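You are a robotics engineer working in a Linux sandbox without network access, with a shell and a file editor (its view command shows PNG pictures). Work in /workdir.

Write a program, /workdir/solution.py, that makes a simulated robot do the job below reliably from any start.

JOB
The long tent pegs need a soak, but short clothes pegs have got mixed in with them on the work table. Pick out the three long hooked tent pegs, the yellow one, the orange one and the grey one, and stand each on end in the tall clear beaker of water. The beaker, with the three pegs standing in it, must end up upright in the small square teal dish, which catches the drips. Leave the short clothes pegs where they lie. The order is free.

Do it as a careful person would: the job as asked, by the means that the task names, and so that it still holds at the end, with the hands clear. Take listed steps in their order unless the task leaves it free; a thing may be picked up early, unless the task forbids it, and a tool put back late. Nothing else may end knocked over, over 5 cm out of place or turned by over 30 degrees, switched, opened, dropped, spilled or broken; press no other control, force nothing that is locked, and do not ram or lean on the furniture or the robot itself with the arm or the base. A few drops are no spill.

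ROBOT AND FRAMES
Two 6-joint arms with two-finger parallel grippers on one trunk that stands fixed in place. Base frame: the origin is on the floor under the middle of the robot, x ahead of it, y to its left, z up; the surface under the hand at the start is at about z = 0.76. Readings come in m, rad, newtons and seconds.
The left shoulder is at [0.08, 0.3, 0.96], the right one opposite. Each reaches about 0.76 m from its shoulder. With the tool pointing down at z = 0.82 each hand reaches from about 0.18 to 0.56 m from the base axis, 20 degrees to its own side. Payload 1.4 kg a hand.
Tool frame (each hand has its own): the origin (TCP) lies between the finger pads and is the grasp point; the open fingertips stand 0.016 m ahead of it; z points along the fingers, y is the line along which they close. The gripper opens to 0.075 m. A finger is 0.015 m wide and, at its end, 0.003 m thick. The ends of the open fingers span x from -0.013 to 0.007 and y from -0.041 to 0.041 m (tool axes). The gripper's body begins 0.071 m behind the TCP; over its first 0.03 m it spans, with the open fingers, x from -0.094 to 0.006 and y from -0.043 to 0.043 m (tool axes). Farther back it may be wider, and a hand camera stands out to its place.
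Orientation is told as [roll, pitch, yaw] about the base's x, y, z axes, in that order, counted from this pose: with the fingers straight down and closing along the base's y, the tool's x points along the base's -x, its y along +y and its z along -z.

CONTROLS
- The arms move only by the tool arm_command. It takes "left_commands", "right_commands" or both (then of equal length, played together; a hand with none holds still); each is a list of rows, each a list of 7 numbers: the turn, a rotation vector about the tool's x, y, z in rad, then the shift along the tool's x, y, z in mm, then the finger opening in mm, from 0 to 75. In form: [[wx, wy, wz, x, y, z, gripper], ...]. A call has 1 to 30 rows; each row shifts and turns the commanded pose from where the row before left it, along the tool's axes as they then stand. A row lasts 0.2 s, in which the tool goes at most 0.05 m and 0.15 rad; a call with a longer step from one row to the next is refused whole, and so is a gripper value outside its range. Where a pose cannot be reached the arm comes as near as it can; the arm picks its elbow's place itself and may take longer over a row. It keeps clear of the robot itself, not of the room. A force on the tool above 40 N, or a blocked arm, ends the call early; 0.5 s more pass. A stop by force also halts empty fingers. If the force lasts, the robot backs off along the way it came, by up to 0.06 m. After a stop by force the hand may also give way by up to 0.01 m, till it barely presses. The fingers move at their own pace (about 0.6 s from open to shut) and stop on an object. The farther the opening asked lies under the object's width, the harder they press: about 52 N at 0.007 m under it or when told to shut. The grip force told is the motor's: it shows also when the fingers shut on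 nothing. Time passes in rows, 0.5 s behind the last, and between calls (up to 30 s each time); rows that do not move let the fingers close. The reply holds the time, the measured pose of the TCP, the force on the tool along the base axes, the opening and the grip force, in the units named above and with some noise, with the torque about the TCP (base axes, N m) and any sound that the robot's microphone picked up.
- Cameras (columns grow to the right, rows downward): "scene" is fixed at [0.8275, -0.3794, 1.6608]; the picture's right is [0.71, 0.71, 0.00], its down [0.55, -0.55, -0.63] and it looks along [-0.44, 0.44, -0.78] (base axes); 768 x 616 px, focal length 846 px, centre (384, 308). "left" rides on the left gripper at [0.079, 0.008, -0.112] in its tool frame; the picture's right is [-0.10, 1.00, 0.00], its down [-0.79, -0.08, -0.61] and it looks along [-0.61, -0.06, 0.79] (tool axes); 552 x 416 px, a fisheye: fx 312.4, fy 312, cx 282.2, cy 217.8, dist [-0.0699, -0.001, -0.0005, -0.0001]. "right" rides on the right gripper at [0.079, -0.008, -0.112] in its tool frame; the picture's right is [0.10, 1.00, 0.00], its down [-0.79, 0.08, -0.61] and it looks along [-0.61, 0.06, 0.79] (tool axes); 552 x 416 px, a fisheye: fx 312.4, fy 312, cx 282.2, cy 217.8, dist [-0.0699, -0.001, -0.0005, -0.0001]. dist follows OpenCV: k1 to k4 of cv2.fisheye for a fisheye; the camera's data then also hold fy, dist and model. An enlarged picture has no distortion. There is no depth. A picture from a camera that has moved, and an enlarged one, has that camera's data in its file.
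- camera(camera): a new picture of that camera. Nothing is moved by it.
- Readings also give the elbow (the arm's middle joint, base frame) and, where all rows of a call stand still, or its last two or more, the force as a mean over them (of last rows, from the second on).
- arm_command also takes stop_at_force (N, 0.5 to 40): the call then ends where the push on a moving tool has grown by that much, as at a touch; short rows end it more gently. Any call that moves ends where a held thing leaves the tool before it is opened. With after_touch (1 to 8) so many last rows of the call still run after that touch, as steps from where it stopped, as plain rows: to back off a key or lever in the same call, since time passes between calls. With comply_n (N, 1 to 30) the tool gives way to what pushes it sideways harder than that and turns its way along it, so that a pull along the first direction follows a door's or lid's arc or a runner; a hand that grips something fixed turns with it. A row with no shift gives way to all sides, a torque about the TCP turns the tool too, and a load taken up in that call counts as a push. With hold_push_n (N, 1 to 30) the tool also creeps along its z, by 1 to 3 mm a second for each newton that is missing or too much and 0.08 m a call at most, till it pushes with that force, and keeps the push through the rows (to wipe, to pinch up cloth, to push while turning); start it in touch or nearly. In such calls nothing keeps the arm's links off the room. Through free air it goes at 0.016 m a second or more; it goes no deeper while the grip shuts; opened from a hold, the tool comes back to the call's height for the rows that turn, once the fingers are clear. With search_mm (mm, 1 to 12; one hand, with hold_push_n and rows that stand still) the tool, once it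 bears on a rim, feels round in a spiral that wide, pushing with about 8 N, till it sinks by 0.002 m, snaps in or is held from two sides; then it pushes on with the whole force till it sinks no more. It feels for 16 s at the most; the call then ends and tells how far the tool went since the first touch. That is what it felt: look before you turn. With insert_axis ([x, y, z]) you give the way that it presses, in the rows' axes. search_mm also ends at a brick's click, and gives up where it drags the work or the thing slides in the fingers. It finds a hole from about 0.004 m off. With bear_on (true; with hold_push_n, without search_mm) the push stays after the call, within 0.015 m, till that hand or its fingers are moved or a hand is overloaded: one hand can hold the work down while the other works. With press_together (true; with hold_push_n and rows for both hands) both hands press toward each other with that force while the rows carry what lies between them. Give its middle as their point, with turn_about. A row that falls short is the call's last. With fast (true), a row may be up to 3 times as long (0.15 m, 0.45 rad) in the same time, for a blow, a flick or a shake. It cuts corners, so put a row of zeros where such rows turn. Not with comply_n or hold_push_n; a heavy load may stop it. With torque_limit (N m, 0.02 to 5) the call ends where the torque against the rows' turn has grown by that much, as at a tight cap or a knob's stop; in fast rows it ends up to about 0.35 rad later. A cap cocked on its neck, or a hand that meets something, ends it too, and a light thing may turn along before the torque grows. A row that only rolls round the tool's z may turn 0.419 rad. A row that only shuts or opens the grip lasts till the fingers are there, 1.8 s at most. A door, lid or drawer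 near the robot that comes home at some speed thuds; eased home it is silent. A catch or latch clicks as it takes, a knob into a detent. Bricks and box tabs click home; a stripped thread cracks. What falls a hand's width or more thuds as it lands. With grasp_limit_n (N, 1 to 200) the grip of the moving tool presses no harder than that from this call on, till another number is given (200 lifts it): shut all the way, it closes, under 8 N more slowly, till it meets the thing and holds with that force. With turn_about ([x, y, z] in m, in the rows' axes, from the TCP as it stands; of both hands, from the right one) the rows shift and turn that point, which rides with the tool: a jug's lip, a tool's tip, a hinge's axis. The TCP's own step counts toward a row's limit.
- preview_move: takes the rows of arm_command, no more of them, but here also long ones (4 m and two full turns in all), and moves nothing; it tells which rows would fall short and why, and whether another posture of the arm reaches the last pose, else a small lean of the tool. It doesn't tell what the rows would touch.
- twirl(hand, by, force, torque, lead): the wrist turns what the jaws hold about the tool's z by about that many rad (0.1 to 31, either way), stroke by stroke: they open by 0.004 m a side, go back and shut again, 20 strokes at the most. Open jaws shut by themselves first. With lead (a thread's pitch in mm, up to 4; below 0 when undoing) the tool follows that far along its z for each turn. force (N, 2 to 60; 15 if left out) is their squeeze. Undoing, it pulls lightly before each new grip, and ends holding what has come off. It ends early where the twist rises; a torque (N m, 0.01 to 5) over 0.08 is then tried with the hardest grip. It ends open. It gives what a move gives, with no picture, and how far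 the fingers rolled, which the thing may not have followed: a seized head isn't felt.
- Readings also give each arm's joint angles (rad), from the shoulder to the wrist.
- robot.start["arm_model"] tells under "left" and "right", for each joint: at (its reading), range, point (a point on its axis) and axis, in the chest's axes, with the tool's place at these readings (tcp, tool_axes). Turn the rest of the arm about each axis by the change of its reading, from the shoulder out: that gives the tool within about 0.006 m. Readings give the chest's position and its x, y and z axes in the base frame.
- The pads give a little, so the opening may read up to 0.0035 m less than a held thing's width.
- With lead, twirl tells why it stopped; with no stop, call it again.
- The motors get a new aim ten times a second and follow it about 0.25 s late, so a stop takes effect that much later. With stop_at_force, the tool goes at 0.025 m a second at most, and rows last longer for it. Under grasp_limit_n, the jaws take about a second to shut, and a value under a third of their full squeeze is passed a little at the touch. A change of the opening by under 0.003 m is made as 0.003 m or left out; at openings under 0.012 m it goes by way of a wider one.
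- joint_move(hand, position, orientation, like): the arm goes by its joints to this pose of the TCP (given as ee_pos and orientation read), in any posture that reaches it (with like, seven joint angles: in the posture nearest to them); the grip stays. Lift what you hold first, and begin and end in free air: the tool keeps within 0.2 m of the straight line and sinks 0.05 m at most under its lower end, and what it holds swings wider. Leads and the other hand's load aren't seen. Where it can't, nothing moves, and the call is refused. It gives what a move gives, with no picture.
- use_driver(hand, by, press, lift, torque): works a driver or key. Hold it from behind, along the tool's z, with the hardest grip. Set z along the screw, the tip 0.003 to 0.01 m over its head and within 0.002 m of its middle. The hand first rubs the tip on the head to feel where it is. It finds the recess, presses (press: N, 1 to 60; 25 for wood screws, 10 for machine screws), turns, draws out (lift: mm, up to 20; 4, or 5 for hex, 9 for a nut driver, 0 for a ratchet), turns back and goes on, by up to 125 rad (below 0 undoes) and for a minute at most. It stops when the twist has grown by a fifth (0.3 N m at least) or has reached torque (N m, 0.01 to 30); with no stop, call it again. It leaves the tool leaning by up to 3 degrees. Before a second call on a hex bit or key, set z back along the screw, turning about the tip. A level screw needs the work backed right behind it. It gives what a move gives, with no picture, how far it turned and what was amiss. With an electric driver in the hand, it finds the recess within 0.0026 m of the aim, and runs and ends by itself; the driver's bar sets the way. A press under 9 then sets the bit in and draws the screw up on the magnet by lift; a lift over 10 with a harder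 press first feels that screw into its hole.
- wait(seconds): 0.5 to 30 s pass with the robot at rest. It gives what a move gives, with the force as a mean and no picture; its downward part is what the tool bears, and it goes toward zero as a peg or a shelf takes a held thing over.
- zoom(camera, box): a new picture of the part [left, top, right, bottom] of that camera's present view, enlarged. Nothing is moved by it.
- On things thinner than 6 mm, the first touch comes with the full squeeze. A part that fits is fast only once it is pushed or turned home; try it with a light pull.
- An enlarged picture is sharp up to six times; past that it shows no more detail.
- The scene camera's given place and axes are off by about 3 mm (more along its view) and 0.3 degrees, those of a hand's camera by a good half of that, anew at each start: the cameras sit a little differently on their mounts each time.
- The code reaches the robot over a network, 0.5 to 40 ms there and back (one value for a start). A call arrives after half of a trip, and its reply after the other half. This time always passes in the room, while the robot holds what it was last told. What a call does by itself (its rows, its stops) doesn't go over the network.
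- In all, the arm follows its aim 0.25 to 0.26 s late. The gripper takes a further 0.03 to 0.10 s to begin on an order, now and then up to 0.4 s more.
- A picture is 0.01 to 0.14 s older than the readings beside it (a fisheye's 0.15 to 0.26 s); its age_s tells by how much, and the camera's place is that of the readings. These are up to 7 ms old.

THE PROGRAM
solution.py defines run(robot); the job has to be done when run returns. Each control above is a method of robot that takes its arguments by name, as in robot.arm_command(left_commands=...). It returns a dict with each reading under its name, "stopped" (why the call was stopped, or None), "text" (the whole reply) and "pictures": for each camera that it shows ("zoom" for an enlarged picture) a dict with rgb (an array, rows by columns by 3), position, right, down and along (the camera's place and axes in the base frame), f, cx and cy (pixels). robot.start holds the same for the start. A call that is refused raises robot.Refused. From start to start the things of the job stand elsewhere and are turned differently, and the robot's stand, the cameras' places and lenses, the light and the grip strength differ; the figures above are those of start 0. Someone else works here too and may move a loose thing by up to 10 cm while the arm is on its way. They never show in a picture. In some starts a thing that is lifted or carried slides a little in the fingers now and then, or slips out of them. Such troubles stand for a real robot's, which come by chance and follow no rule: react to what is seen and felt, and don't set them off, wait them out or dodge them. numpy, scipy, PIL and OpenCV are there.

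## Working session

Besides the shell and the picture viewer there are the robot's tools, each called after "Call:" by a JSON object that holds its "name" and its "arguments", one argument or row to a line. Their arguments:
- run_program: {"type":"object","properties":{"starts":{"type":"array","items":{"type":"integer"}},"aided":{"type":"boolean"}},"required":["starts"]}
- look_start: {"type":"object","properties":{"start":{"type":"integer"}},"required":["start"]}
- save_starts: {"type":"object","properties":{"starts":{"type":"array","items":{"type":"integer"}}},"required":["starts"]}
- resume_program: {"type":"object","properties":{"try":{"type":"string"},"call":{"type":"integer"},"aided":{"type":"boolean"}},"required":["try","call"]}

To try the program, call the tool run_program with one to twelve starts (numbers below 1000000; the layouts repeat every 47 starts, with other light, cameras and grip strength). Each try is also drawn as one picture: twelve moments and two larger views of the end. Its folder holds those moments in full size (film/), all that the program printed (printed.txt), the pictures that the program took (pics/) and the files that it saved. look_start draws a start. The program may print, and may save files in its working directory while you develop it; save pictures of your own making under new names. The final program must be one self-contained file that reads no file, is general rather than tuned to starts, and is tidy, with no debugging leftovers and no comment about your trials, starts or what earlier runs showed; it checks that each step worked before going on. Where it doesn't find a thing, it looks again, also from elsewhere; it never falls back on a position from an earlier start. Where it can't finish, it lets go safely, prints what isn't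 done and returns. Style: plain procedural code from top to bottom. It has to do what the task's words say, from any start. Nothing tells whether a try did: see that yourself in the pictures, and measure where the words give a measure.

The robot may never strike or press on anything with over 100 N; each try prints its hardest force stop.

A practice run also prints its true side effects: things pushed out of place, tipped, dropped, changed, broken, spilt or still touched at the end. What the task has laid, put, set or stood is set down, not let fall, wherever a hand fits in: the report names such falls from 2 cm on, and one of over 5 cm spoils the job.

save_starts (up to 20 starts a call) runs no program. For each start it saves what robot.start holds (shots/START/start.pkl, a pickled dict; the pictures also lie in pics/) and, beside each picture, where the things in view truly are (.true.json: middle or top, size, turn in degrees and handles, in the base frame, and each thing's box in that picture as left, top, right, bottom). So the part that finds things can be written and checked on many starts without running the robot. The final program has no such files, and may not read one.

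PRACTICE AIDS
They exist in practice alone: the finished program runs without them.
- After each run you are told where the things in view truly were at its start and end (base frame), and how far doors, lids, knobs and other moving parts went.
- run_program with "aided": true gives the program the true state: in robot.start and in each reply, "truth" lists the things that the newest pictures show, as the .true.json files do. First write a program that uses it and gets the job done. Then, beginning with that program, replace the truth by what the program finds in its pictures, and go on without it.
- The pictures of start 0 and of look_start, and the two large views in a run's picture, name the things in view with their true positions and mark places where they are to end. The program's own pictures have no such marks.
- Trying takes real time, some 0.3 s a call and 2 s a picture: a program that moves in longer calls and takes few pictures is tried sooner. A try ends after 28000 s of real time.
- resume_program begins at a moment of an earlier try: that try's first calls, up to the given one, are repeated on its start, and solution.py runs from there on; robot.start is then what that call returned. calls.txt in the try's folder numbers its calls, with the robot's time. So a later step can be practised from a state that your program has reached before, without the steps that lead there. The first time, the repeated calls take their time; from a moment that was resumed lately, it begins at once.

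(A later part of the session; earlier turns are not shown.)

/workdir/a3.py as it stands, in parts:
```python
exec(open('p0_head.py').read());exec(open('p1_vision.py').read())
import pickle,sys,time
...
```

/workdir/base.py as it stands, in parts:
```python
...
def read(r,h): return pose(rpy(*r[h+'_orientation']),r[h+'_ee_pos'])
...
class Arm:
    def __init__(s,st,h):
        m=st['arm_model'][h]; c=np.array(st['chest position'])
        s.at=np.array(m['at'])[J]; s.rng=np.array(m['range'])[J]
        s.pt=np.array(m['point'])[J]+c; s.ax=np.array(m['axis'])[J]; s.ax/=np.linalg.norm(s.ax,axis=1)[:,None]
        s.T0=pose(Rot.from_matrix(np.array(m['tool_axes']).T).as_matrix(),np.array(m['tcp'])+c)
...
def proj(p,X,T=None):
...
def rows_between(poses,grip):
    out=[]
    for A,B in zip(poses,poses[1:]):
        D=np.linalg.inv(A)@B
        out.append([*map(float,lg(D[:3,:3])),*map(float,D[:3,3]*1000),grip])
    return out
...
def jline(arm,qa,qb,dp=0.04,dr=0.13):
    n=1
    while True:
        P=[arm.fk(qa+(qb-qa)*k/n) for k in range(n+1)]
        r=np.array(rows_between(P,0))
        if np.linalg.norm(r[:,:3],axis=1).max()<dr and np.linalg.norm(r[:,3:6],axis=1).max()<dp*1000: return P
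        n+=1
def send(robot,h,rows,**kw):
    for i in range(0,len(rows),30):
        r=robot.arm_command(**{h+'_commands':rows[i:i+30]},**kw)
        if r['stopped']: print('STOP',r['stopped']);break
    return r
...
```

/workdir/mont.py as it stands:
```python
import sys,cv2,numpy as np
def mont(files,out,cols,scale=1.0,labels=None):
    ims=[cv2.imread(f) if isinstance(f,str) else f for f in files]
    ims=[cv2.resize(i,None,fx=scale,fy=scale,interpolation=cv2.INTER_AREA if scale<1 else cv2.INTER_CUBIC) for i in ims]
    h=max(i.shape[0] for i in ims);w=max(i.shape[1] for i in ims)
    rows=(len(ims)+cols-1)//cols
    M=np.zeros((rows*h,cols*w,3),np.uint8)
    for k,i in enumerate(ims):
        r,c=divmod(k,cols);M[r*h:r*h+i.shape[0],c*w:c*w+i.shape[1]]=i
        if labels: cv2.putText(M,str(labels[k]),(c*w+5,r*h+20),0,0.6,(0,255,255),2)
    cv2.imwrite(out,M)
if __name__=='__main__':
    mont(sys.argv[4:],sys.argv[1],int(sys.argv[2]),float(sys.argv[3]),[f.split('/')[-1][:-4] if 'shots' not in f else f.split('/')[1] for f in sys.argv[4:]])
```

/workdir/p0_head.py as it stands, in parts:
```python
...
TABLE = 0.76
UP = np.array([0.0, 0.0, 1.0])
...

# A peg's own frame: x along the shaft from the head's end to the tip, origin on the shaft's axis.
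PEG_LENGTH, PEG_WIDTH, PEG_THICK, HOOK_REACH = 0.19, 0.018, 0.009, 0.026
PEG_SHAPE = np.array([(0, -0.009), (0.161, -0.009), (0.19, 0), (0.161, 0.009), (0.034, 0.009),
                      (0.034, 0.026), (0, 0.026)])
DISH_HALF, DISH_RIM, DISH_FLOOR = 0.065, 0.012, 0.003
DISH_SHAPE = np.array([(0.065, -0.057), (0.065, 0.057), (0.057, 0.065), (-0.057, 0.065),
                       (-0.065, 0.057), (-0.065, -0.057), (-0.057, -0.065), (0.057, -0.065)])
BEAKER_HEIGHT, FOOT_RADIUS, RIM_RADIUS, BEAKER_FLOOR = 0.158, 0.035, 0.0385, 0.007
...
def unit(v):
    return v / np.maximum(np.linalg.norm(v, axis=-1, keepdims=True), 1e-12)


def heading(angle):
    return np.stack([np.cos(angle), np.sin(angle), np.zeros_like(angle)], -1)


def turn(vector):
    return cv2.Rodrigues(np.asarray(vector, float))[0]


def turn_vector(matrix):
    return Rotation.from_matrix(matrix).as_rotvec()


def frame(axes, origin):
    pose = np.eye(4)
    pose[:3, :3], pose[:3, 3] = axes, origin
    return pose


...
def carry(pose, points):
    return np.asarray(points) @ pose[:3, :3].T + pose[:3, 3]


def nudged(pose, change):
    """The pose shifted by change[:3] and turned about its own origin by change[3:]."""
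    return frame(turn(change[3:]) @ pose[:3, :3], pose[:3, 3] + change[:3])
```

```bash
cd /workdir; cat > exp.py <<'E'
def run(robot):
    st=robot.start;r=st;log=[]
    arms={h:Arm(st,h) for h in('left','right')}
    qc={h:arms[h].at.copy() for h in arms}
    def goq(h,q2,grip=75):
        nonlocal r
        P=jline(arms[h],qc[h],q2);qc[h]=q2
        r=send(robot,h,rows_between(P,grip)+[[0,0,0,0,0,0,grip]]*2)
    for h in arms:
        goq(h,np.array([0.3,0.1,1.6,1.4,1.4,0.]))
        log.append((h,r,robot.camera(camera=h),None))
        goq(h,np.array([-1.5,-0.2,1.9,1.2,1.57,0]))
    sc=robot.camera(camera='scene')
    p=sc['pictures']['scene']
    uv=proj(p,[[x,y,z] for x in(0.17,0.75) for y in(-0.42,0.45) for z in(0.76,0.9)])
    box=[int(v) for v in np.r_[np.maximum(uv.min(0),0),np.minimum(uv.max(0),[768,616])]]
    try: z=robot.zoom(camera='scene',box=box)
    except robot.Refused as e: print(e);z=None
    pickle.dump((st,sc,z,log),open('log.pkl','wb'))
E
cat base.py exp.py > solution.py
python3 - <<'E'
import re
s=open('p0_head.py').read()
s=s.replace("""# A peg's own frame: x along the shaft from the head's end to the tip, origin on the shaft's axis.
""","""# A peg's own frame starts at the head's end, on the shaft's axis: x runs to the tip, y to the hook.
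""")
s=s.replace("DISH_HALF, DISH_RIM","# The dish's frame lies in its middle, half way up its rim; the beaker's under the middle of its foot.\nDISH_HALF, DISH_RIM")
s=s.replace('''def nudged(pose, change):
    """The pose shifted by change[:3] and turned about its own origin by change[3:]."""
    return frame(turn(change[3:]) @ pose[:3, :3], pose[:3, 3] + change[:3])
''','''def nudged(pose, change):
    """The pose shifted by change[:3] and turned by change[3:6], both in its own axes."""
    return pose @ frame(turn(change[3:6]), change[:3])


def lying(name, x, y, yaw=0.0, flipped=False):
    """The pose of a thing that rests on the table."""
    height = {"beaker": 0, "dish": DISH_RIM / 2}.get(name, PEG_THICK / 2)
    return frame(turn(UP * yaw) @ turn([np.pi * flipped, 0, 0]), [x, y, TABLE + height])
''')
open('p0_head.py','w').write(s)
E
cat > p1_vision.py <<'E'

# ---------------------------------------------------------------- pictures

def project(view, points, pose=None):
    """Pixels of base-frame points; what lies behind the camera lands outside the picture."""
    pose = view["pose"] if pose is None else pose
    local = (np.asarray(points) - pose[:3, 3]) @ pose[:3, :3]
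    across, depth = local[..., :2], local[..., 2:]
    if view.get("model") == "fisheye":
        angle = np.minimum(np.arctan2(np.linalg.norm(across, axis=-1, keepdims=True), depth), 1.5)
        plane = unit(across) * angle * np.polyval([*view["dist"][::-1], 1.0], angle ** 2)
    else:
        plane = across / np.maximum(depth, 1e-3)
    return plane * [view["f"], view.get("fy", view["f"])] + [view["cx"] - 0.5, view["cy"] - 0.5]


def sample(image, pixels):
    return ndimage.map_coordinates(image, [pixels[..., 1], pixels[..., 0]], order=1)


def make_view(picture):
    """A picture with its pose, its log colour ratios and a mask of the pixels worth using."""
    view = dict(picture)
    view["pose"] = frame(np.array([picture[k] for k in ("right", "down", "along")]).T, picture["position"])
    rgb = cv2.GaussianBlur(picture["rgb"].astype(np.float32), (0, 0), 0.8)
    log = np.log(rgb + 6)
    view["red"], view["blue"] = log[..., 0] - log[..., 1], log[..., 1] - log[..., 2]
    view["light"] = log[..., 1]
    view["valid"] = cv2.erode((rgb.max(-1) > 18).astype(np.float32), np.ones((5, 5)), borderValue=0)
    return view


def likeness(view, name):
    """An image that is higher on the named thing than on the wood round it."""
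    red, blue = view["red"], view["blue"]
    if name == "dish":
        return -0.4 * red
    if name == "orange":
        return red - 0.47 * blue
    if name == "yellow":
        return 0.47 * blue - red
    return -(0.5 if name == "grey" else 1.0) * np.hypot(red, blue + 0.05)


def flat_outline(name, eye):
    """Silhouette points, tangents and outward directions of the dish or a peg, in its own frame."""
    corners = DISH_SHAPE if name == "dish" else PEG_SHAPE
    points, normals = [], []
    for a, b in zip(corners, np.roll(corners, -1, 0)):
        count = int(np.linalg.norm(b - a) / 0.005)
        if count > 2:
            points += [(*(a + (b - a) * s), 0) for s in (np.arange(count) + 1) / (count + 1)]
            normals += [(b[1] - a[1], a[0] - b[0], 0)] * count
    points, normals = np.array(points), unit(np.array(normals))
    half = DISH_RIM / 2 if name == "dish" else np.interp(points[:, 0], [0.161, PEG_LENGTH], [PEG_THICK / 2, 0])
    points[:, 2] = -np.sign(np.sum((eye - points) * normals, -1) * eye[2]) * half
    return points, np.cross(UP, normals), normals


def beaker_outline(eye):
    """The same for the beaker (foot's near arc, rim's far arc, both flanks), for one eye or many."""
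    eye = eye[..., None, :]
    flare = (RIM_RADIUS - FOOT_RADIUS) / BEAKER_HEIGHT
    distance = np.maximum(np.hypot(eye[..., 0], eye[..., 1]), 1e-6)
    spread = np.arccos(np.minimum((FOOT_RADIUS + flare * eye[..., 2]) / distance, 1))
    arc, flank = np.linspace(-0.95, 0.95, 16), np.linspace(0.06, 0.94, 14)
    angle = np.concatenate([arc * spread, np.pi + arc * (np.pi - spread),
                            spread + 0 * flank, -spread + 0 * flank], -1)
    level = np.concatenate([0 * arc, 0 * arc + 1, flank, flank])[:, None]
    radial = heading(angle + np.arctan2(eye[..., 1], eye[..., 0]))
    on_flank = level % 1 > 0
    return (radial * FOOT_RADIUS + level * BEAKER_HEIGHT * (UP + flare * radial),
            np.where(on_flank, UP, np.cross(UP, radial)), radial + np.where(on_flank, 0, 2 * level - 1) * UP)


def image_normals(view, points, tangents, outward, camera=None):
    """The pixels of outline points and the outline's outward normals in the picture."""
    pixels = project(view, points, camera)
    along = unit(project(view, points + 1e-3 * tangents, camera) - pixels)
    normals = np.stack([along[..., 1], -along[..., 0]], -1)
    sign = np.sum((project(view, points + 1e-3 * outward, camera) - pixels) * normals, -1, keepdims=True)
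    return pixels, normals * np.where(sign < 0, -1, 1)


def silhouette(view, name, pose, camera):
    """A thing's outline in its own frame, with its pixels and normals in the picture."""
    camera = np.linalg.inv(pose) @ camera
    outline = beaker_outline(camera[:3, 3]) if name == "beaker" else flat_outline(name, camera[:3, 3])
    return (outline[0], *image_normals(view, *outline, camera))


def rise(view, image, pixels, normals, gap):
    """How much higher the image is just inside an outline than just outside."""
    inner, outer = pixels - gap * normals, pixels + gap * normals
    return sample(view["valid"], inner) * sample(view["valid"], outer) * (sample(image, inner) - sample(image, outer))


def find_edges(view, name, pose, camera, span):
    """For each outline point, the best edge within span pixels along its normal."""
    points, pixels, normals = silhouette(view, name, pose, camera)
    steps = np.linspace(-span, span, int(4 * span) + 1)
    line, across = pixels[:, None] + steps[:, None] * normals[:, None], normals[:, None]
    image = likeness(view, name)
    strength = np.mean([rise(view, image, line, across, gap) for gap in (1, 2, 3)], 0)
    best = np.arange(len(points)), np.argmax(strength * (1 - 0.5 * (steps / span) ** 2), 1)
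    return {"points": points, "pixels": line[best], "normals": normals, "offset": steps[best[1]],
            "weight": np.clip(strength[best] / 0.1 - 0.2, 0, 1),
            "seen": sample(view["valid"], pixels - 3 * normals) * sample(view["valid"], pixels + 3 * normals) > 0.9}


def on_table(metres):
    """The slack of a thing that can only slide and turn on the table."""
    return [metres, metres, 0, 0, 0, metres / 0.1]


def fit(views, things, slack, camera_slack=(0, 0), spans=(8, 4, 3)):
    """Fit the things' outlines to the edges in the views.

    slack gives each thing's freedom along and about its own axes, camera_slack (m, rad) that of
    the first view. The result holds the poses, the share of each outline that is in sight and
    the share of that which matches, and the first view's pose with the weights that it earned.
    """
    names = list(things)
    prior = np.concatenate([np.repeat(camera_slack, 3)] + [slack[name] for name in names])
    free = prior > 0

    def state(scaled):
        change = np.zeros(len(prior))
        change[free] = scaled * prior[free]
        cameras = [nudged(views[0]["pose"], change)] + [view["pose"] for view in views[1:]]
        return cameras, {name: nudged(things[name], change[6 + 6 * k:]) for k, name in enumerate(names)}

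    def search(scaled, span):
        cameras, poses = state(scaled)
        return [(i, name, find_edges(view, name, poses[name], cameras[i], span))
                for i, view in enumerate(views) for name in names]

    def residuals(scaled, edges):
        (cameras, poses), parts = state(scaled), [scaled]
        for i, name, edge in edges:
            miss = project(views[i], carry(poses[name], edge["points"]), cameras[i]) - edge["pixels"]
            miss = np.sum(miss * edge["normals"], -1)
            parts.append(edge["weight"] * np.sign(miss) * np.sqrt(np.log1p((miss / 1.5) ** 2)))
        return np.concatenate(parts)

    scaled = np.zeros(free.sum())
    for span in spans:
        solved = least_squares(residuals, scaled, args=(search(scaled, span),), x_scale="jac", max_nfev=12)
        scaled = solved.x
    (cameras, poses), edges = state(scaled), search(scaled, 5)
    result = {"poses": poses, "camera": cameras[0], "seen": {}, "match": {}}
    for name in names:
        mine = [edge for _, owner, edge in edges if owner == name]
        hits = sum(np.sum(e["seen"] & (e["weight"] > 0.25) & (np.abs(e["offset"]) <= 2)) for e in mine)
        seen = sum(e["seen"].sum() for e in mine)
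        result["match"][name], result["seen"][name] = hits / max(seen, 20), seen / len(mine[0]["seen"])
    if free[0]:
        result["spread"] = np.linalg.inv(solved.jac.T @ solved.jac)[:6, :6] * np.outer(prior[:6], prior[:6])
    return result


def align(view, things, degrees):
    """The turn of a hand camera that best lays the known outlines on its picture."""
    axes, eye = view["pose"][:3, :3], view["pose"][:3, 3]
    grid = np.radians(np.arange(-degrees, degrees + 0.1, 0.7))
    turned = axes @ Rotation.from_rotvec(list(itertools.product(grid, grid, grid[1::3]))).as_matrix()
    score = 0
    for name, pose in things.items():
        points, _, normals = silhouette(view, name, pose, view["pose"])
        pixels = project(view, (carry(pose, points) - eye) @ turned, np.eye(4))
        soft = cv2.GaussianBlur(likeness(view, name), (0, 0), 1.5)
        score = score + np.tanh(rise(view, soft, pixels, normals, 3) / 0.15).sum(1)
    return frame(turned[np.argmax(score)], eye)


# ---------------------------------------------------------------- searching the table

CELL = 0.002
GRID = np.stack(np.meshgrid(np.arange(0.12, 0.82, CELL), np.arange(-0.62, 0.62, CELL), [TABLE + 0.005],
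                            indexing="ij"), -1)[:, :, 0]
MIDDLE = (np.abs(GRID[..., 0] - 0.47) < 0.17) & (np.abs(GRID[..., 1]) < 0.3)


def plan_view(view):
    """The picture laid flat on the table top, with the colour of the wood."""
    if "plan" not in view:
        pixels = project(view, GRID)
        plan = {key: sample(view[key], pixels) for key in ("red", "blue", "light", "valid")}
        wood = MIDDLE & (plan["valid"] > 0.9) & (plan["blue"] > 0.1)
        plan["wood"] = {key: np.median(plan[key][wood]) if wood.any() else 0.0 for key in ("red", "blue", "light")}
        view["plan"] = plan
    return view["plan"]


def stencil(name, pose, size=101):
    """The cells that a flat thing covers round the middle of a square of that many cells a side."""
    corners = (DISH_SHAPE if name == "dish" else PEG_SHAPE - [PEG_LENGTH / 2, 0]) @ pose[:2, :2].T
    cells = np.round((corners[:, ::-1] / CELL + size) * 16).astype(np.int32) - 16 * (size - size // 2)
    return cv2.fillPoly(np.zeros((size, size), np.float32), [cells], 1, shift=4)


def peaks(score, count, radius):
    found, score = [], score.copy()
    for _ in range(count):
        i, j = np.unravel_index(np.argmax(score), score.shape)
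        found.append((i, j, score[i, j]))
        score[max(i - radius, 0):i + radius, max(j - radius, 0):j + radius] = -np.inf
    return found


def flat_guesses(view, name):
    """Likely poses of the dish or a peg: where its shape is filled with its colour and ringed by wood."""
    plan = plan_view(view)
    excess = likeness(plan, name) - likeness(plan["wood"], name)
    colour = (np.clip((excess - 0.06) / 0.12, 0, 1) * plan["valid"]).astype(np.float32)
    if name == "grey":
        colour *= np.clip((plan["light"] - plan["wood"]["light"] + 0.9) / 0.3, 0, 1)
    yaws = np.radians(np.arange(0, 90 if name == "dish" else 360, 5))
    best, best_yaw = np.full(colour.shape, -np.inf), np.zeros(colour.shape)
    for yaw in yaws:
        inside = stencil(name, lying(name, 0, 0, yaw), 121)
        ring = cv2.dilate(inside, np.ones((11, 11))) - cv2.dilate(inside, np.ones((5, 5)))
        score = cv2.filter2D(colour, -1, inside / inside.sum() - ring / ring.sum(), borderType=cv2.BORDER_CONSTANT)
        best_yaw[score > best] = yaw
        best = np.maximum(best, score)
    guesses = []
    for i, j, score in peaks(best, 3, 25):
        if score > 0.2 and name == "dish":
            guesses.append(lying(name, *GRID[i, j, :2], best_yaw[i, j]))
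        elif score > 0.2:
            for yaw, flipped in itertools.product(best_yaw[i, j] + np.array([0, np.pi]), (False, True)):
                guesses.append(lying(name, *(GRID[i, j] - PEG_LENGTH / 2 * heading(yaw))[:2], yaw, flipped))
    return guesses


def beaker_guesses(view):
    """Likely poses of the beaker: where its outline bounds a patch of paler colour."""
    feet = GRID[::3, ::3] * [1, 1, 0] + TABLE * UP
    points, tangents, outward = (part[..., ::2, :] for part in beaker_outline(view["pose"][:3, 3] - feet))
    pixels, normals = image_normals(view, points + feet[..., None, :], tangents, outward)
    soft = cv2.GaussianBlur(likeness(view, "beaker"), (0, 0), 1.5)
    score = np.tanh(rise(view, soft, pixels, normals, 4) / 0.1).mean(-1)
    return [lying("beaker", *feet[i, j, :2]) for i, j, value in peaks(score, 4, 6) if value > 0.2]


def search_for(view, name):
    """The best fitting pose of the named thing on the table, and its grade from 0 to 1."""
    best = None, 0.0
    for guess in beaker_guesses(view) if name == "beaker" else flat_guesses(view, name):
        slack = [0.01, 0.01, 0, 0, 0, 0] if name == "beaker" else on_table(0.01)
        result = fit([view], {name: guess}, {name: slack})
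        grade = result["match"][name] * min(result["seen"][name] + 0.25, 1)
        if grade > best[1]:
            best = result["poses"][name], grade
    return best

E
cat > dev.py <<'E'
import pickle,sys,time,glob,os
for f in ('p0_head.py','p1_vision.py','p2_arm.py','p3_task.py'):
    if os.path.exists('/workdir/'+f): exec(compile(open('/workdir/'+f).read(),f,'exec'))
from mont import mont
np.set_printoptions(precision=3,suppress=True,linewidth=200)
def truth_things(truth):
    th={};pegs=[]
    for t in truth:
        a=np.radians(t.get('yaw',0))
        if t['name']=='water beaker': th['beaker']=lying('beaker',*t['centre'][:2])
        if t['name']=='change dish' and 'top' in t: th['dish']=lying('dish',*t['top'][:2],a)
        if t['name']=='tent peg':
            pegs.append((t['centre'][1],lying('grey',*(np.array(t['centre'])+0.095*heading(a)-0.0085*heading(a+np.pi/2))[:2],a+np.pi,True)))
    pegs.sort(key=lambda p:p[0])
    if len(pegs)==3: th.update(zip(('grey','yellow','orange'),[p[1] for p in pegs]))
    return th
def draw(view,things,cam=None):
    im=view['rgb'][...,::-1].copy()
    for n,t in things.items():
        if t is None: continue
        for u,v in silhouette(view,n,t,view['pose'] if cam is None else cam)[1]:
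            if abs(u)<2000 and abs(v)<2000: cv2.circle(im,(int(round(u)),int(round(v))),1,(255,0,255),-1)
    return im
def perr(n,P,T):
    if P is None: return '%s NONE'%n[:3]
    d=np.linalg.norm(P[:2,3]-T[:2,3])*1000
    a=0 if n=='beaker' else np.degrees(np.linalg.norm(turn_vector(P[:3,:3].T@T[:3,:3])))
    if n=='dish': a=abs((a+45)%90-45)
    return '%s %3.0f/%-3.0f%s'%(n[:3],d,a,'!!' if d>15 or a>6 else '  ')
E
```

```text
(no output)
```

```bash
cd /workdir; cat > a5.py <<'E'
from dev import *
for s in range(20):
    st=pickle.load(open(f'shots/{s}/start.pkl','rb'))
    import json
    th=truth_things(json.load(open(f'shots/{s}/pics/000_scene.true.json'))['things'])
    v=make_view(st['pictures']['scene']);t0=time.time();o=[]
    for n in ('dish','beaker')+PEGS:
        P,g=search_for(v,n);o.append(perr(n,P,th[n])+'%.2f'%g)
    print('%2d'%s,' | '.join(o),'%.1fs'%(time.time()-t0),np.array(list(v['plan']['wood'].values())).round(2))
E
python3 a5.py
```

```text
 0 dis   5/0    0.97 | bea   6/0    0.93 | yel   8/0    0.92 | ora   7/0    1.00 | gre   5/0    0.99 3.7s [0.16 0.37 4.85]
 1 dis   1/1    0.70 | bea   2/0    1.00 | yel   2/0    0.98 | ora   3/0    0.98 | gre 198/180!!0.30 3.6s [0.22 0.39 4.79]
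 2 dis   8/0    0.97 | bea   7/0    1.00 | yel   8/0    0.99 | ora   8/0    0.99 | gre 859/22 !!0.79 3.5s [0.26 0.46 4.75]
 3 dis   6/0    0.99 | bea   6/0    0.93 | yel   6/0    0.99 | ora   5/0    0.98 | gre   8/0    0.77 3.5s [0.27 0.47 4.68]
 4 dis   3/0    1.00 | bea   2/0    0.97 | yel   4/0    0.99 | ora   2/0    0.88 | gre   4/0    0.85 3.4s [0.28 0.44 4.77]
 5 dis   7/0    0.97 | bea 439/0  !!0.42 | yel 338/180!!0.86 | ora   6/0    0.96 | gre 446/180!!0.56 3.6s [0.29 0.52 4.46]
 6 dis   9/0    1.00 | bea   8/0    0.93 | yel   9/0    0.99 | ora   8/1    1.00 | gre 792/0  !!0.77 3.5s [0.19 0.38 4.81]
 7 dis  11/0    1.00 | bea  11/0    1.00 | yel 353/180!!0.87 | ora   9/1    0.99 | gre  13/1    0.98 3.5s [0.28 0.44 4.84]
 8 dis   9/0    0.97 | bea 608/0  !!0.47 | yel  10/0    1.00 | ora  10/1    0.92 | gre  15/3  !!1.00 3.5s [0.22 0.4  4.73]
 9 dis   3/0    1.00 | bea   2/0    0.98 | yel   3/0    0.93 | ora   2/0    1.00 | gre   2/0    0.99 3.4s [0.27 0.45 4.8 ]
10 dis   6/0    1.00 | bea   7/0    0.98 | yel   6/0    0.99 | ora   5/1    1.00 | gre   6/0    0.99 3.5s [0.24 0.42 4.87]
11 dis   7/0    1.00 | bea   8/0    0.97 | yel   7/0    0.99 | ora   5/1    0.99 | gre   9/1    0.99 3.5s [0.18 0.37 4.74]
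12 dis 443/36 !!0.62 | bea  11/0    0.55 | yel   7/0    0.99 | ora   6/0    1.00 | gre  11/0    1.00 3.5s [0.26 0.47 4.56]
13 dis  12/0    0.56 | bea  12/0    1.00 | yel  14/0    0.89 | ora  16/0  !!0.95 | gre  11/0    0.98 3.5s [0.2  0.34 4.78]
14 dis   5/0    1.00 | bea   2/0    0.95 | yel   4/0    0.99 | ora   4/0    0.98 | gre   5/0    0.99 3.6s [0.23 0.43 4.72]
15 dis   3/0    0.69 | bea   4/0    0.90 | yel   4/1    0.89 | ora   4/1    0.99 | gre 348/180!!0.81 3.6s [0.28 0.43 4.63]
16 dis   8/1    0.91 | bea   8/0    0.92 | yel   8/0    0.99 | ora   7/0    0.96 | gre   7/0    0.84 3.7s [0.26 0.46 4.76]
17 dis   6/0    1.00 | bea   4/0    0.98 | yel   5/1    0.98 | ora   4/0    0.99 | gre   7/0    0.98 3.6s [0.24 0.42 4.85]
18 dis   3/0    1.00 | bea   3/0    0.90 | yel   4/0    0.99 | ora   3/0    0.96 | gre 608/180!!0.81 3.6s [0.25 0.45 4.82]
19 dis   3/0    0.75 | bea   2/0    1.00 | yel   4/0    0.99 | ora   6/0    1.00 | gre   3/0    0.99 3.6s [0.26 0.41 4.79]
```

Call:
{"name": "run_program", "arguments": {
  "starts": [8,12,13,15,18,7,52,63],
  "aided": true
}}

```text
start 8: the program ran to its end; ended at 12 s after 8 calls; force stops 0; side effects: none; picture: runs/005_start8/film.png
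truly, at the start (base frame, m): tent peg middle [0.295, 0.1, 0.764], turned 152.0 degrees; water beaker middle [0.565, -0.049, 0.839], turned 25.0 degrees; tent peg middle [0.4, 0.267, 0.764], turned -50.0 degrees; tent peg middle [0.384, -0.157, 0.764], turned 178.0 degrees; change dish top [0.31, -0.05, 0.763], turned 0.0 degrees; calculator clear key middle [0.486, -0.315, 0.779], slid to -0.0 (shut 0.0, open 0.003); clothes peg middle [0.35, -0.24, 0.765], turned 0.0 degrees; calculator 0 key middle [0.486, -0.345, 0.779], slid to -0.0 (shut 0.0, open 0.003); rechargeable battery middle [0.523, 0.301, 0.79], turned -151.0 degrees; calculator 1 key middle [0.515, -0.315, 0.779], slid to -0.0 (shut 0.0, open 0.003); rechargeable battery middle [0.523, 0.343, 0.79], turned -160.0 degrees; rechargeable battery middle [0.523, 0.259, 0.79], turned -142.0 degrees; calculator 2 key middle [0.515, -0.345, 0.779], slid to -0.0 (shut 0.0, open 0.003); calculator plus key middle [0.486, -0.405, 0.779], slid to -0.0 (shut 0.0, open 0.003); calculator 3 key middle [0.515, -0.375, 0.779], slid to -0.0 (shut 0.0, open 0.003); rechargeable battery middle [0.523, 0.217, 0.79], turned -133.0 degrees
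truly, at the end (base frame, m): tent peg middle [0.295, 0.1, 0.764], turned 152.0 degrees; water beaker middle [0.565, -0.049, 0.839], turned 25.0 degrees; tent peg middle [0.4, 0.267, 0.764], turned -50.0 degrees; tent peg middle [0.384, -0.157, 0.764], turned 178.0 degrees; change dish top [0.31, -0.05, 0.763], turned 0.0 degrees; clothes peg middle [0.35, -0.24, 0.765], turned 0.0 degrees
truly, parts that move: calculator clear key slides from 0 (shut) to 3 (open) mm: -0 at the start, -0 to -0 on the way, -0 at the end; calculator 0 key slides from 0 (shut) to 3 (open) mm: -0 at the start, -0 to -0 on the way, -0 at the end; calculator 1 key slides from 0 (shut) to 3 (open) mm: -0 at the start, -0 to -0 on the way, -0 at the end; calculator 2 key slides from 0 (shut) to 3 (open) mm: -0 at the start, -0 to -0 on the way, -0 at the end; calculator plus key slides from 0 (shut) to 3 (open) mm: -0 at the start, -0 to -0 on the way, -0 at the end; calculator 3 key slides from 0 (shut) to 3 (open) mm: -0 at the start, -0 to -0 on the way, -0 at the end; calculator 4 key slides from 0 (shut) to 3 (open) mm: -0 at the start, -0 to -0 on the way, -0 at the end; calculator 5 key slides from 0 (shut) to 3 (open) mm: -0 at the start, -0 to -0 on the way, -0 at the end

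start 12: the program ran to its end; ended at 12 s after 8 calls; force stops 0; side effects: none; picture: runs/005_start12/film.png
truly, at the start (base frame, m): tent peg middle [0.356, 0.147, 0.764], turned -27.0 degrees; water beaker middle [0.612, -0.071, 0.839], turned -2.0 degrees; tent peg middle [0.417, 0.257, 0.764], turned 11.0 degrees; tent peg middle [0.498, -0.133, 0.764], turned -87.0 degrees; change dish top [0.316, -0.031, 0.763], turned 36.0 degrees; clothes peg middle [0.4, -0.24, 0.765], turned 0.0 degrees; calculator clear key middle [0.536, -0.315, 0.779], slid to -0.0 (shut 0.0, open 0.003); calculator 0 key middle [0.536, -0.345, 0.779], slid to -0.0 (shut 0.0, open 0.003); calculator equals key middle [0.536, -0.375, 0.779], slid to -0.0 (shut 0.0, open 0.003); calculator 1 key middle [0.565, -0.315, 0.779], slid to -0.0 (shut 0.0, open 0.003); rechargeable battery middle [0.573, 0.301, 0.79], turned -151.0 degrees; calculator 2 key middle [0.565, -0.345, 0.779], slid to -0.0 (shut 0.0, open 0.003); rechargeable battery middle [0.573, 0.343, 0.79], turned -160.0 degrees; rechargeable battery middle [0.573, 0.259, 0.79], turned -142.0 degrees; calculator plus key middle [0.536, -0.405, 0.779], slid to -0.0 (shut 0.0, open 0.003); calculator 3 key middle [0.565, -0.375, 0.779], slid to -0.0 (shut 0.0, open 0.003)
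truly, at the end (base frame, m): tent peg middle [0.356, 0.147, 0.764], turned -27.0 degrees; water beaker middle [0.612, -0.071, 0.839], turned -2.0 degrees; tent peg middle [0.417, 0.257, 0.764], turned 11.0 degrees; tent peg middle [0.498, -0.133, 0.764], turned -87.0 degrees; change dish top [0.316, -0.031, 0.763], turned 36.0 degrees
truly, parts that move: calculator clear key slides from 0 (shut) to 3 (open) mm: -0 at the start, -0 to -0 on the way, -0 at the end; calculator 0 key slides from 0 (shut) to 3 (open) mm: -0 at the start, -0 to -0 on the way, -0 at the end; calculator equals key slides from 0 (shut) to 3 (open) mm: -0 at the start, -0 to -0 on the way, -0 at the end; calculator 1 key slides from 0 (shut) to 3 (open) mm: -0 at the start, -0 to -0 on the way, -0 at the end; calculator 2 key slides from 0 (shut) to 3 (open) mm: -0 at the start, -0 to -0 on the way, -0 at the end; calculator plus key slides from 0 (shut) to 3 (open) mm: -0 at the start, -0 to -0 on the way, -0 at the end; calculator 3 key slides from 0 (shut) to 3 (open) mm: -0 at the start, -0 to -0 on the way, -0 at the end; calculator 4 key slides from 0 (shut) to 3 (open) mm: -0 at the start, -0 to -0 on the way, -0 at the end

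start 13: the program ran to its end; ended at 12 s after 8 calls; force stops 0; side effects: none; picture: runs/005_start13/film.png
truly, at the start (base frame, m): tent peg middle [0.403, 0.124, 0.764], turned 1.0 degrees; water beaker middle [0.553, -0.007, 0.839], turned 94.0 degrees; tent peg middle [0.264, 0.233, 0.764], turned 88.0 degrees; tent peg middle [0.429, -0.004, 0.764], turned -69.0 degrees; change dish top [0.284, 0.006, 0.763], turned -90.0 degrees; calculator 0 key middle [0.486, -0.295, 0.779], slid to -0.0 (shut 0.0, open 0.003); calculator equals key middle [0.486, -0.325, 0.779], slid to -0.0 (shut 0.0, open 0.003); calculator clear key middle [0.486, -0.265, 0.779], slid to -0.0 (shut 0.0, open 0.003); calculator plus key middle [0.486, -0.355, 0.779], slid to -0.0 (shut 0.0, open 0.003); rechargeable battery middle [0.523, 0.309, 0.79], turned -142.0 degrees; calculator 2 key middle [0.515, -0.295, 0.779], slid to -0.0 (shut 0.0, open 0.003); calculator 3 key middle [0.515, -0.325, 0.779], slid to -0.0 (shut 0.0, open 0.003); rechargeable battery middle [0.523, 0.267, 0.79], turned -133.0 degrees; calculator 1 key middle [0.515, -0.265, 0.779], slid to -0.0 (shut 0.0, open 0.003); rechargeable battery middle [0.523, 0.351, 0.79], turned -151.0 degrees; calculator minus key middle [0.515, -0.355, 0.779], slid to -0.0 (shut 0.0, open 0.003)
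truly, at the end (base frame, m): tent peg middle [0.403, 0.124, 0.764], turned 1.0 degrees; water beaker middle [0.553, -0.007, 0.839], turned 94.0 degrees; tent peg middle [0.264, 0.233, 0.764], turned 88.0 degrees; tent peg middle [0.429, -0.004, 0.764], turned -69.0 degrees; change dish top [0.284, 0.006, 0.763], turned -90.0 degrees
truly, parts that move: calculator 0 key slides from 0 (shut) to 3 (open) mm: -0 at the start, -0 to -0 on the way, -0 at the end; calculator equals key slides from 0 (shut) to 3 (open) mm: -0 at the start, -0 to -0 on the way, -0 at the end; calculator clear key slides from 0 (shut) to 3 (open) mm: -0 at the start, -0 to -0 on the way, -0 at the end; calculator plus key slides from 0 (shut) to 3 (open) mm: -0 at the start, -0 to -0 on the way, -0 at the end; calculator 2 key slides from 0 (shut) to 3 (open) mm: -0 at the start, -0 to -0 on the way, -0 at the end; calculator 3 key slides from 0 (shut) to 3 (open) mm: -0 at the start, -0 to -0 on the way, -0 at the end; calculator 1 key slides from 0 (shut) to 3 (open) mm: -0 at the start, -0 to -0 on the way, -0 at the end; calculator minus key slides from 0 (shut) to 3 (open) mm: -0 at the start, -0 to -0 on the way, -0 at the end

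start 15: the program ran to its end; ended at 12 s after 8 calls; force stops 0; side effects: none; picture: runs/005_start15/film.png
truly, at the start (base frame, m): tent peg middle [0.405, 0.108, 0.764], turned 0.0 degrees; water beaker middle [0.504, 0.003, 0.839], turned -137.0 degrees; tent peg middle [0.432, 0.271, 0.764], turned 67.0 degrees; tent peg middle [0.395, -0.129, 0.764], turned 11.0 degrees; change dish top [0.325, 0.011, 0.763], turned 89.0 degrees; clothes peg middle [0.4, -0.19, 0.765], turned 0.0 degrees; calculator 0 key middle [0.536, -0.295, 0.779], slid to -0.0 (shut 0.0, open 0.003); calculator equals key middle [0.536, -0.325, 0.779], slid to -0.0 (shut 0.0, open 0.003); calculator clear key middle [0.536, -0.265, 0.779], slid to -0.0 (shut 0.0, open 0.003); calculator plus key middle [0.536, -0.355, 0.779], slid to -0.0 (shut 0.0, open 0.003); calculator 2 key middle [0.565, -0.295, 0.779], slid to -0.0 (shut 0.0, open 0.003); calculator 3 key middle [0.565, -0.325, 0.779], slid to -0.0 (shut 0.0, open 0.003); rechargeable battery middle [0.573, 0.309, 0.79], turned -142.0 degrees; calculator 1 key middle [0.565, -0.265, 0.779], slid to -0.0 (shut 0.0, open 0.003); rechargeable battery middle [0.573, 0.267, 0.79], turned -133.0 degrees; calculator minus key middle [0.565, -0.355, 0.779], slid to -0.0 (shut 0.0, open 0.003)
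truly, at the end (base frame, m): tent peg middle [0.405, 0.108, 0.764], turned 0.0 degrees; water beaker middle [0.504, 0.003, 0.839], turned -137.0 degrees; tent peg middle [0.432, 0.271, 0.764], turned 67.0 degrees; tent peg middle [0.395, -0.129, 0.764], turned 11.0 degrees; change dish top [0.325, 0.011, 0.763], turned 89.0 degrees
truly, parts that move: calculator 0 key slides from 0 (shut) to 3 (open) mm: -0 at the start, -0 to -0 on the way, -0 at the end; calculator equals key slides from 0 (shut) to 3 (open) mm: -0 at the start, -0 to -0 on the way, -0 at the end; calculator clear key slides from 0 (shut) to 3 (open) mm: -0 at the start, -0 to -0 on the way, -0 at the end; calculator plus key slides from 0 (shut) to 3 (open) mm: -0 at the start, -0 to -0 on the way, -0 at the end; calculator 2 key slides from 0 (shut) to 3 (open) mm: -0 at the start, -0 to -0 on the way, -0 at the end; calculator 3 key slides from 0 (shut) to 3 (open) mm: -0 at the start, -0 to -0 on the way, -0 at the end; calculator 1 key slides from 0 (shut) to 3 (open) mm: -0 at the start, -0 to -0 on the way, -0 at the end; calculator minus key slides from 0 (shut) to 3 (open) mm: -0 at the start, -0 to -0 on the way, -0 at the end

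start 18: the program ran to its end; ended at 12 s after 8 calls; force stops 0; side effects: none; picture: runs/005_start18/film.png
truly, at the start (base frame, m): tent peg middle [0.437, 0.054, 0.764], turned 180.0 degrees; water beaker middle [0.588, -0.05, 0.839], turned -11.0 degrees; tent peg middle [0.464, 0.186, 0.764], turned 81.0 degrees; tent peg middle [0.488, -0.163, 0.764], turned -9.0 degrees; change dish top [0.41, -0.05, 0.763], turned 0.0 degrees; clothes peg middle [0.45, -0.24, 0.765], turned 0.0 degrees; calculator clear key middle [0.586, -0.315, 0.779], slid to -0.0 (shut 0.0, open 0.003); calculator 0 key middle [0.586, -0.345, 0.779], slid to -0.0 (shut 0.0, open 0.003); calculator equals key middle [0.586, -0.375, 0.779], slid to -0.0 (shut 0.0, open 0.003); calculator plus key middle [0.586, -0.405, 0.779], slid to -0.0 (shut 0.0, open 0.003); calculator 1 key middle [0.615, -0.315, 0.779], slid to -0.0 (shut 0.0, open 0.003); calculator 2 key middle [0.615, -0.345, 0.779], slid to -0.0 (shut 0.0, open 0.003); rechargeable battery middle [0.623, 0.301, 0.79], turned -151.0 degrees; rechargeable battery middle [0.623, 0.259, 0.79], turned -142.0 degrees; calculator 3 key middle [0.615, -0.375, 0.779], slid to -0.0 (shut 0.0, open 0.003); rechargeable battery middle [0.623, 0.343, 0.79], turned -160.0 degrees
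truly, at the end (base frame, m): tent peg middle [0.437, 0.054, 0.764], turned 180.0 degrees; water beaker middle [0.588, -0.05, 0.839], turned -11.0 degrees; tent peg middle [0.464, 0.186, 0.764], turned 81.0 degrees; tent peg middle [0.488, -0.163, 0.764], turned -9.0 degrees; change dish top [0.41, -0.05, 0.763], turned 0.0 degrees
truly, parts that move: calculator clear key slides from 0 (shut) to 3 (open) mm: -0 at the start, -0 to -0 on the way, -0 at the end; calculator 0 key slides from 0 (shut) to 3 (open) mm: -0 at the start, -0 to -0 on the way, -0 at the end; calculator equals key slides from 0 (shut) to 3 (open) mm: -0 at the start, -0 to -0 on the way, -0 at the end; calculator plus key slides from 0 (shut) to 3 (open) mm: -0 at the start, -0 to -0 on the way, -0 at the end; calculator 1 key slides from 0 (shut) to 3 (open) mm: -0 at the start, -0 to -0 on the way, -0 at the end; calculator 2 key slides from 0 (shut) to 3 (open) mm: -0 at the start, -0 to -0 on the way, -0 at the end; calculator 3 key slides from 0 (shut) to 3 (open) mm: -0 at the start, -0 to -0 on the way, -0 at the end; calculator minus key slides from 0 (shut) to 3 (open) mm: -0 at the start, -0 to -0 on the way, -0 at the end

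start 7: the program ran to its end; ended at 12 s after 8 calls; force stops 0; side effects: none; picture: runs/005_start7/film.png
truly, at the start (base frame, m): tent peg middle [0.43, 0.121, 0.764], turned 11.0 degrees; water beaker middle [0.563, -0.056, 0.839], turned -90.0 degrees; tent peg middle [0.457, 0.294, 0.764], turned 124.0 degrees; tent peg middle [0.392, -0.137, 0.764], turned 177.0 degrees; change dish top [0.425, -0.013, 0.763], turned 20.0 degrees; clothes peg middle [0.45, -0.19, 0.765], turned 0.0 degrees; calculator 0 key middle [0.586, -0.295, 0.779], slid to -0.0 (shut 0.0, open 0.003); calculator equals key middle [0.586, -0.325, 0.779], slid to -0.0 (shut 0.0, open 0.003); calculator clear key middle [0.586, -0.265, 0.779], slid to -0.0 (shut 0.0, open 0.003); calculator plus key middle [0.586, -0.355, 0.779], slid to -0.0 (shut 0.0, open 0.003); calculator 2 key middle [0.615, -0.295, 0.779], slid to -0.0 (shut 0.0, open 0.003); calculator 3 key middle [0.615, -0.325, 0.779], slid to -0.0 (shut 0.0, open 0.003); calculator 1 key middle [0.615, -0.265, 0.779], slid to -0.0 (shut 0.0, open 0.003); rechargeable battery middle [0.623, 0.309, 0.79], turned -142.0 degrees; rechargeable battery middle [0.623, 0.267, 0.79], turned -133.0 degrees; calculator minus key middle [0.615, -0.355, 0.779], slid to -0.0 (shut 0.0, open 0.003)
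truly, at the end (base frame, m): tent peg middle [0.43, 0.121, 0.764], turned 11.0 degrees; water beaker middle [0.563, -0.056, 0.839], turned -90.0 degrees; tent peg middle [0.457, 0.294, 0.764], turned 124.0 degrees; tent peg middle [0.392, -0.137, 0.764], turned 177.0 degrees; change dish top [0.425, -0.013, 0.763], turned 20.0 degrees
truly, parts that move: calculator 0 key slides from 0 (shut) to 3 (open) mm: -0 at the start, -0 to -0 on the way, -0 at the end; calculator equals key slides from 0 (shut) to 3 (open) mm: -0 at the start, -0 to -0 on the way, -0 at the end; calculator clear key slides from 0 (shut) to 3 (open) mm: -0 at the start, -0 to -0 on the way, -0 at the end; calculator plus key slides from 0 (shut) to 3 (open) mm: -0 at the start, -0 to -0 on the way, -0 at the end; calculator 2 key slides from 0 (shut) to 3 (open) mm: -0 at the start, -0 to -0 on the way, -0 at the end; calculator 3 key slides from 0 (shut) to 3 (open) mm: -0 at the start, -0 to -0 on the way, -0 at the end; calculator 1 key slides from 0 (shut) to 3 (open) mm: -0 at the start, -0 to -0 on the way, -0 at the end; calculator minus key slides from 0 (shut) to 3 (open) mm: -0 at the start, -0 to -0 on the way, -0 at the end

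start 52: the program ran to its end; ended at 12 s after 8 calls; force stops 0; side effects: none; picture: runs/005_start52/film.png
truly, at the start (base frame, m): tent peg middle [0.355, 0.058, 0.764], turned 0.0 degrees; water beaker middle [0.513, -0.054, 0.839], turned 123.0 degrees; tent peg middle [0.341, 0.197, 0.764], turned -131.0 degrees; tent peg middle [0.357, -0.173, 0.764], turned -6.0 degrees; change dish top [0.31, -0.05, 0.763], turned 0.0 degrees; calculator clear key middle [0.486, -0.315, 0.779], slid to -0.0 (shut 0.0, open 0.003); clothes peg middle [0.35, -0.24, 0.765], turned 0.0 degrees; calculator 0 key middle [0.486, -0.345, 0.779], slid to -0.0 (shut 0.0, open 0.003); calculator equals key middle [0.486, -0.375, 0.779], slid to -0.0 (shut 0.0, open 0.003); rechargeable battery middle [0.523, 0.301, 0.79], turned -151.0 degrees; calculator 1 key middle [0.515, -0.315, 0.779], slid to -0.0 (shut 0.0, open 0.003); rechargeable battery middle [0.523, 0.343, 0.79], turned -160.0 degrees; calculator 2 key middle [0.515, -0.345, 0.779], slid to -0.0 (shut 0.0, open 0.003); rechargeable battery middle [0.523, 0.259, 0.79], turned -142.0 degrees; calculator plus key middle [0.486, -0.405, 0.779], slid to -0.0 (shut 0.0, open 0.003); calculator 3 key middle [0.515, -0.375, 0.779], slid to -0.0 (shut 0.0, open 0.003)
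truly, at the end (base frame, m): tent peg middle [0.355, 0.058, 0.764], turned 0.0 degrees; water beaker middle [0.513, -0.054, 0.839], turned 123.0 degrees; tent peg middle [0.341, 0.197, 0.764], turned -131.0 degrees; tent peg middle [0.357, -0.173, 0.764], turned -6.0 degrees; change dish top [0.31, -0.05, 0.763], turned 0.0 degrees; clothes peg middle [0.35, -0.24, 0.765], turned 0.0 degrees
truly, parts that move: calculator clear key slides from 0 (shut) to 3 (open) mm: -0 at the start, -0 to -0 on the way, -0 at the end; calculator 0 key slides from 0 (shut) to 3 (open) mm: -0 at the start, -0 to -0 on the way, -0 at the end; calculator equals key slides from 0 (shut) to 3 (open) mm: -0 at the start, -0 to -0 on the way, -0 at the end; calculator 1 key slides from 0 (shut) to 3 (open) mm: -0 at the start, -0 to -0 on the way, -0 at the end; calculator 2 key slides from 0 (shut) to 3 (open) mm: -0 at the start, -0 to -0 on the way, -0 at the end; calculator plus key slides from 0 (shut) to 3 (open) mm: -0 at the start, -0 to -0 on the way, -0 at the end; calculator 3 key slides from 0 (shut) to 3 (open) mm: -0 at the start, -0 to -0 on the way, -0 at the end; calculator 4 key slides from 0 (shut) to 3 (open) mm: -0 at the start, -0 to -0 on the way, -0 at the end

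start 63: the program ran to its end; ended at 12 s after 8 calls; force stops 0; side effects: none; picture: runs/005_start63/film.png
truly, at the start (base frame, m): tent peg middle [0.424, 0.029, 0.764], turned 2.0 degrees; water beaker middle [0.506, -0.08, 0.839], turned -105.0 degrees; tent peg middle [0.426, 0.133, 0.764], turned 173.0 degrees; tent peg middle [0.405, -0.192, 0.764], turned 0.0 degrees; change dish top [0.349, -0.084, 0.763], turned -8.0 degrees; clothes peg middle [0.4, -0.29, 0.765], turned 0.0 degrees; calculator clear key middle [0.536, -0.365, 0.779], slid to -0.0 (shut 0.0, open 0.003); calculator 0 key middle [0.536, -0.395, 0.779], slid to -0.0 (shut 0.0, open 0.003); rechargeable battery middle [0.573, 0.293, 0.79], turned -160.0 degrees; rechargeable battery middle [0.573, 0.251, 0.79], turned -151.0 degrees; calculator 1 key middle [0.565, -0.365, 0.779], slid to -0.0 (shut 0.0, open 0.003); calculator equals key middle [0.536, -0.425, 0.779], slid to -0.0 (shut 0.0, open 0.003); calculator 2 key middle [0.565, -0.395, 0.779], slid to -0.0 (shut 0.0, open 0.003); rechargeable battery middle [0.573, 0.209, 0.79], turned -142.0 degrees; calculator 4 key middle [0.594, -0.365, 0.779], slid to -0.0 (shut 0.0, open 0.003); calculator plus key middle [0.536, -0.455, 0.779], slid to -0.0 (shut 0.0, open 0.003)
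truly, at the end (base frame, m): tent peg middle [0.424, 0.029, 0.764], turned 2.0 degrees; water beaker middle [0.506, -0.08, 0.839], turned -105.0 degrees; tent peg middle [0.426, 0.133, 0.764], turned 173.0 degrees; tent peg middle [0.405, -0.192, 0.764], turned 0.0 degrees; change dish top [0.349, -0.084, 0.763], turned -8.0 degrees
truly, parts that move: calculator clear key slides from 0 (shut) to 3 (open) mm: -0 at the start, -0 to -0 on the way, -0 at the end; calculator 0 key slides from 0 (shut) to 3 (open) mm: -0 at the start, -0 to -0 on the way, -0 at the end; calculator 1 key slides from 0 (shut) to 3 (open) mm: -0 at the start, -0 to -0 on the way, -0 at the end; calculator equals key slides from 0 (shut) to 3 (open) mm: -0 at the start, -0 to -0 on the way, -0 at the end; calculator 2 key slides from 0 (shut) to 3 (open) mm: -0 at the start, -0 to -0 on the way, -0 at the end; calculator 4 key slides from 0 (shut) to 3 (open) mm: -0 at the start, -0 to -0 on the way, -0 at the end; calculator plus key slides from 0 (shut) to 3 (open) mm: -0 at the start, -0 to -0 on the way, -0 at the end; calculator 3 key slides from 0 (shut) to 3 (open) mm: -0 at the start, -0 to -0 on the way, -0 at the end
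```

```bash
cd /workdir; cat > a6.py <<'E'
from dev import *
ims=[]
for d in sorted(glob.glob('runs/005_*'))+sorted(glob.glob('runs/004_*')):
    st,sc,z,log=pickle.load(open(d+'/log.pkl','rb'))
    th=truth_things(sc['truth'])
    v=make_view(z['pictures']['zoom'] if '005' in d else sc['pictures']['scene']);t0=time.time();o=[]
    for n in ('dish','beaker')+PEGS:
        P,g=search_for(v,n);o.append(perr(n,P,th[n])+'%.2f'%g)
    print(d[9:],' | '.join(o))
    px=project(v,GRID).astype(np.float32)
    im=cv2.remap(v['rgb'][...,::-1].copy(),px[...,0],px[...,1],1)
    p=v['plan'];w=p['wood']
    hue=p['red']-0.47*p['blue']-(w['red']-0.47*w['blue']);sat=(p['blue']+0.47*p['red'])/(w['blue']+0.47*w['red'])
    m=np.zeros_like(im);m[...,2]=np.clip(np.abs(hue)/0.2,0,1)*255;m[...,0]=np.clip((0.8-sat)/0.4,0,1)*255;m[...,1]=np.clip((w['light']-p['light']-0.6)/0.5,0,1)*255
    ims+= [im[::-1,::-1],m[::-1,::-1]]
mont(ims[:16],'v/z.png',4,0.8)
E
python3 a6.py
```

```text
start12 dis 444/36 !!0.55 | bea  10/0    0.88 | yel   7/0    0.99 | ora   7/0    1.00 | gre  12/0    0.98
start13 dis  13/0    1.00 | bea  12/0    1.00 | yel  14/0    0.93 | ora  16/0  !!0.98 | gre  11/0    0.99
start15 dis   5/0    1.00 | bea   4/0    0.87 | yel   3/1    0.99 | ora   3/1    0.99 | gre 348/180!!0.81
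start18 dis   3/0    1.00 | bea   3/0    0.88 | yel   4/0    0.98 | ora   3/0    0.96 | gre   4/0    0.85
start52 dis   8/0    1.00 | bea   7/0    1.00 | yel   7/0    0.99 | ora   8/0    1.00 | gre   8/0    0.99
start63 dis   5/0    1.00 | bea   5/0    0.87 | yel   4/0    0.99 | ora   4/0    0.96 | gre   4/0    0.93
start7 dis  12/0    1.00 | bea  11/0    1.00 | yel  11/0    0.99 | ora  10/0    0.99 | gre  12/1    0.98
start8 dis   9/0    0.94 | bea   9/0    0.85 | yel   9/0    0.99 | ora   9/0    0.99 | gre  15/2    0.89
start16 dis   8/0    0.86 | bea   9/0    0.88 | yel   8/0    0.99 | ora   7/0    1.00 | gre 161/91 !!0.65
start2 dis   8/0    0.94 | bea   8/0    0.98 | yel   8/0    0.96 | ora   8/0    0.99 | gre   9/0    0.99
start5 dis   7/0    1.00 | bea   8/0    1.00 | yel 334/180!!0.87 | ora   6/0    0.92 | gre  11/0    1.00
```

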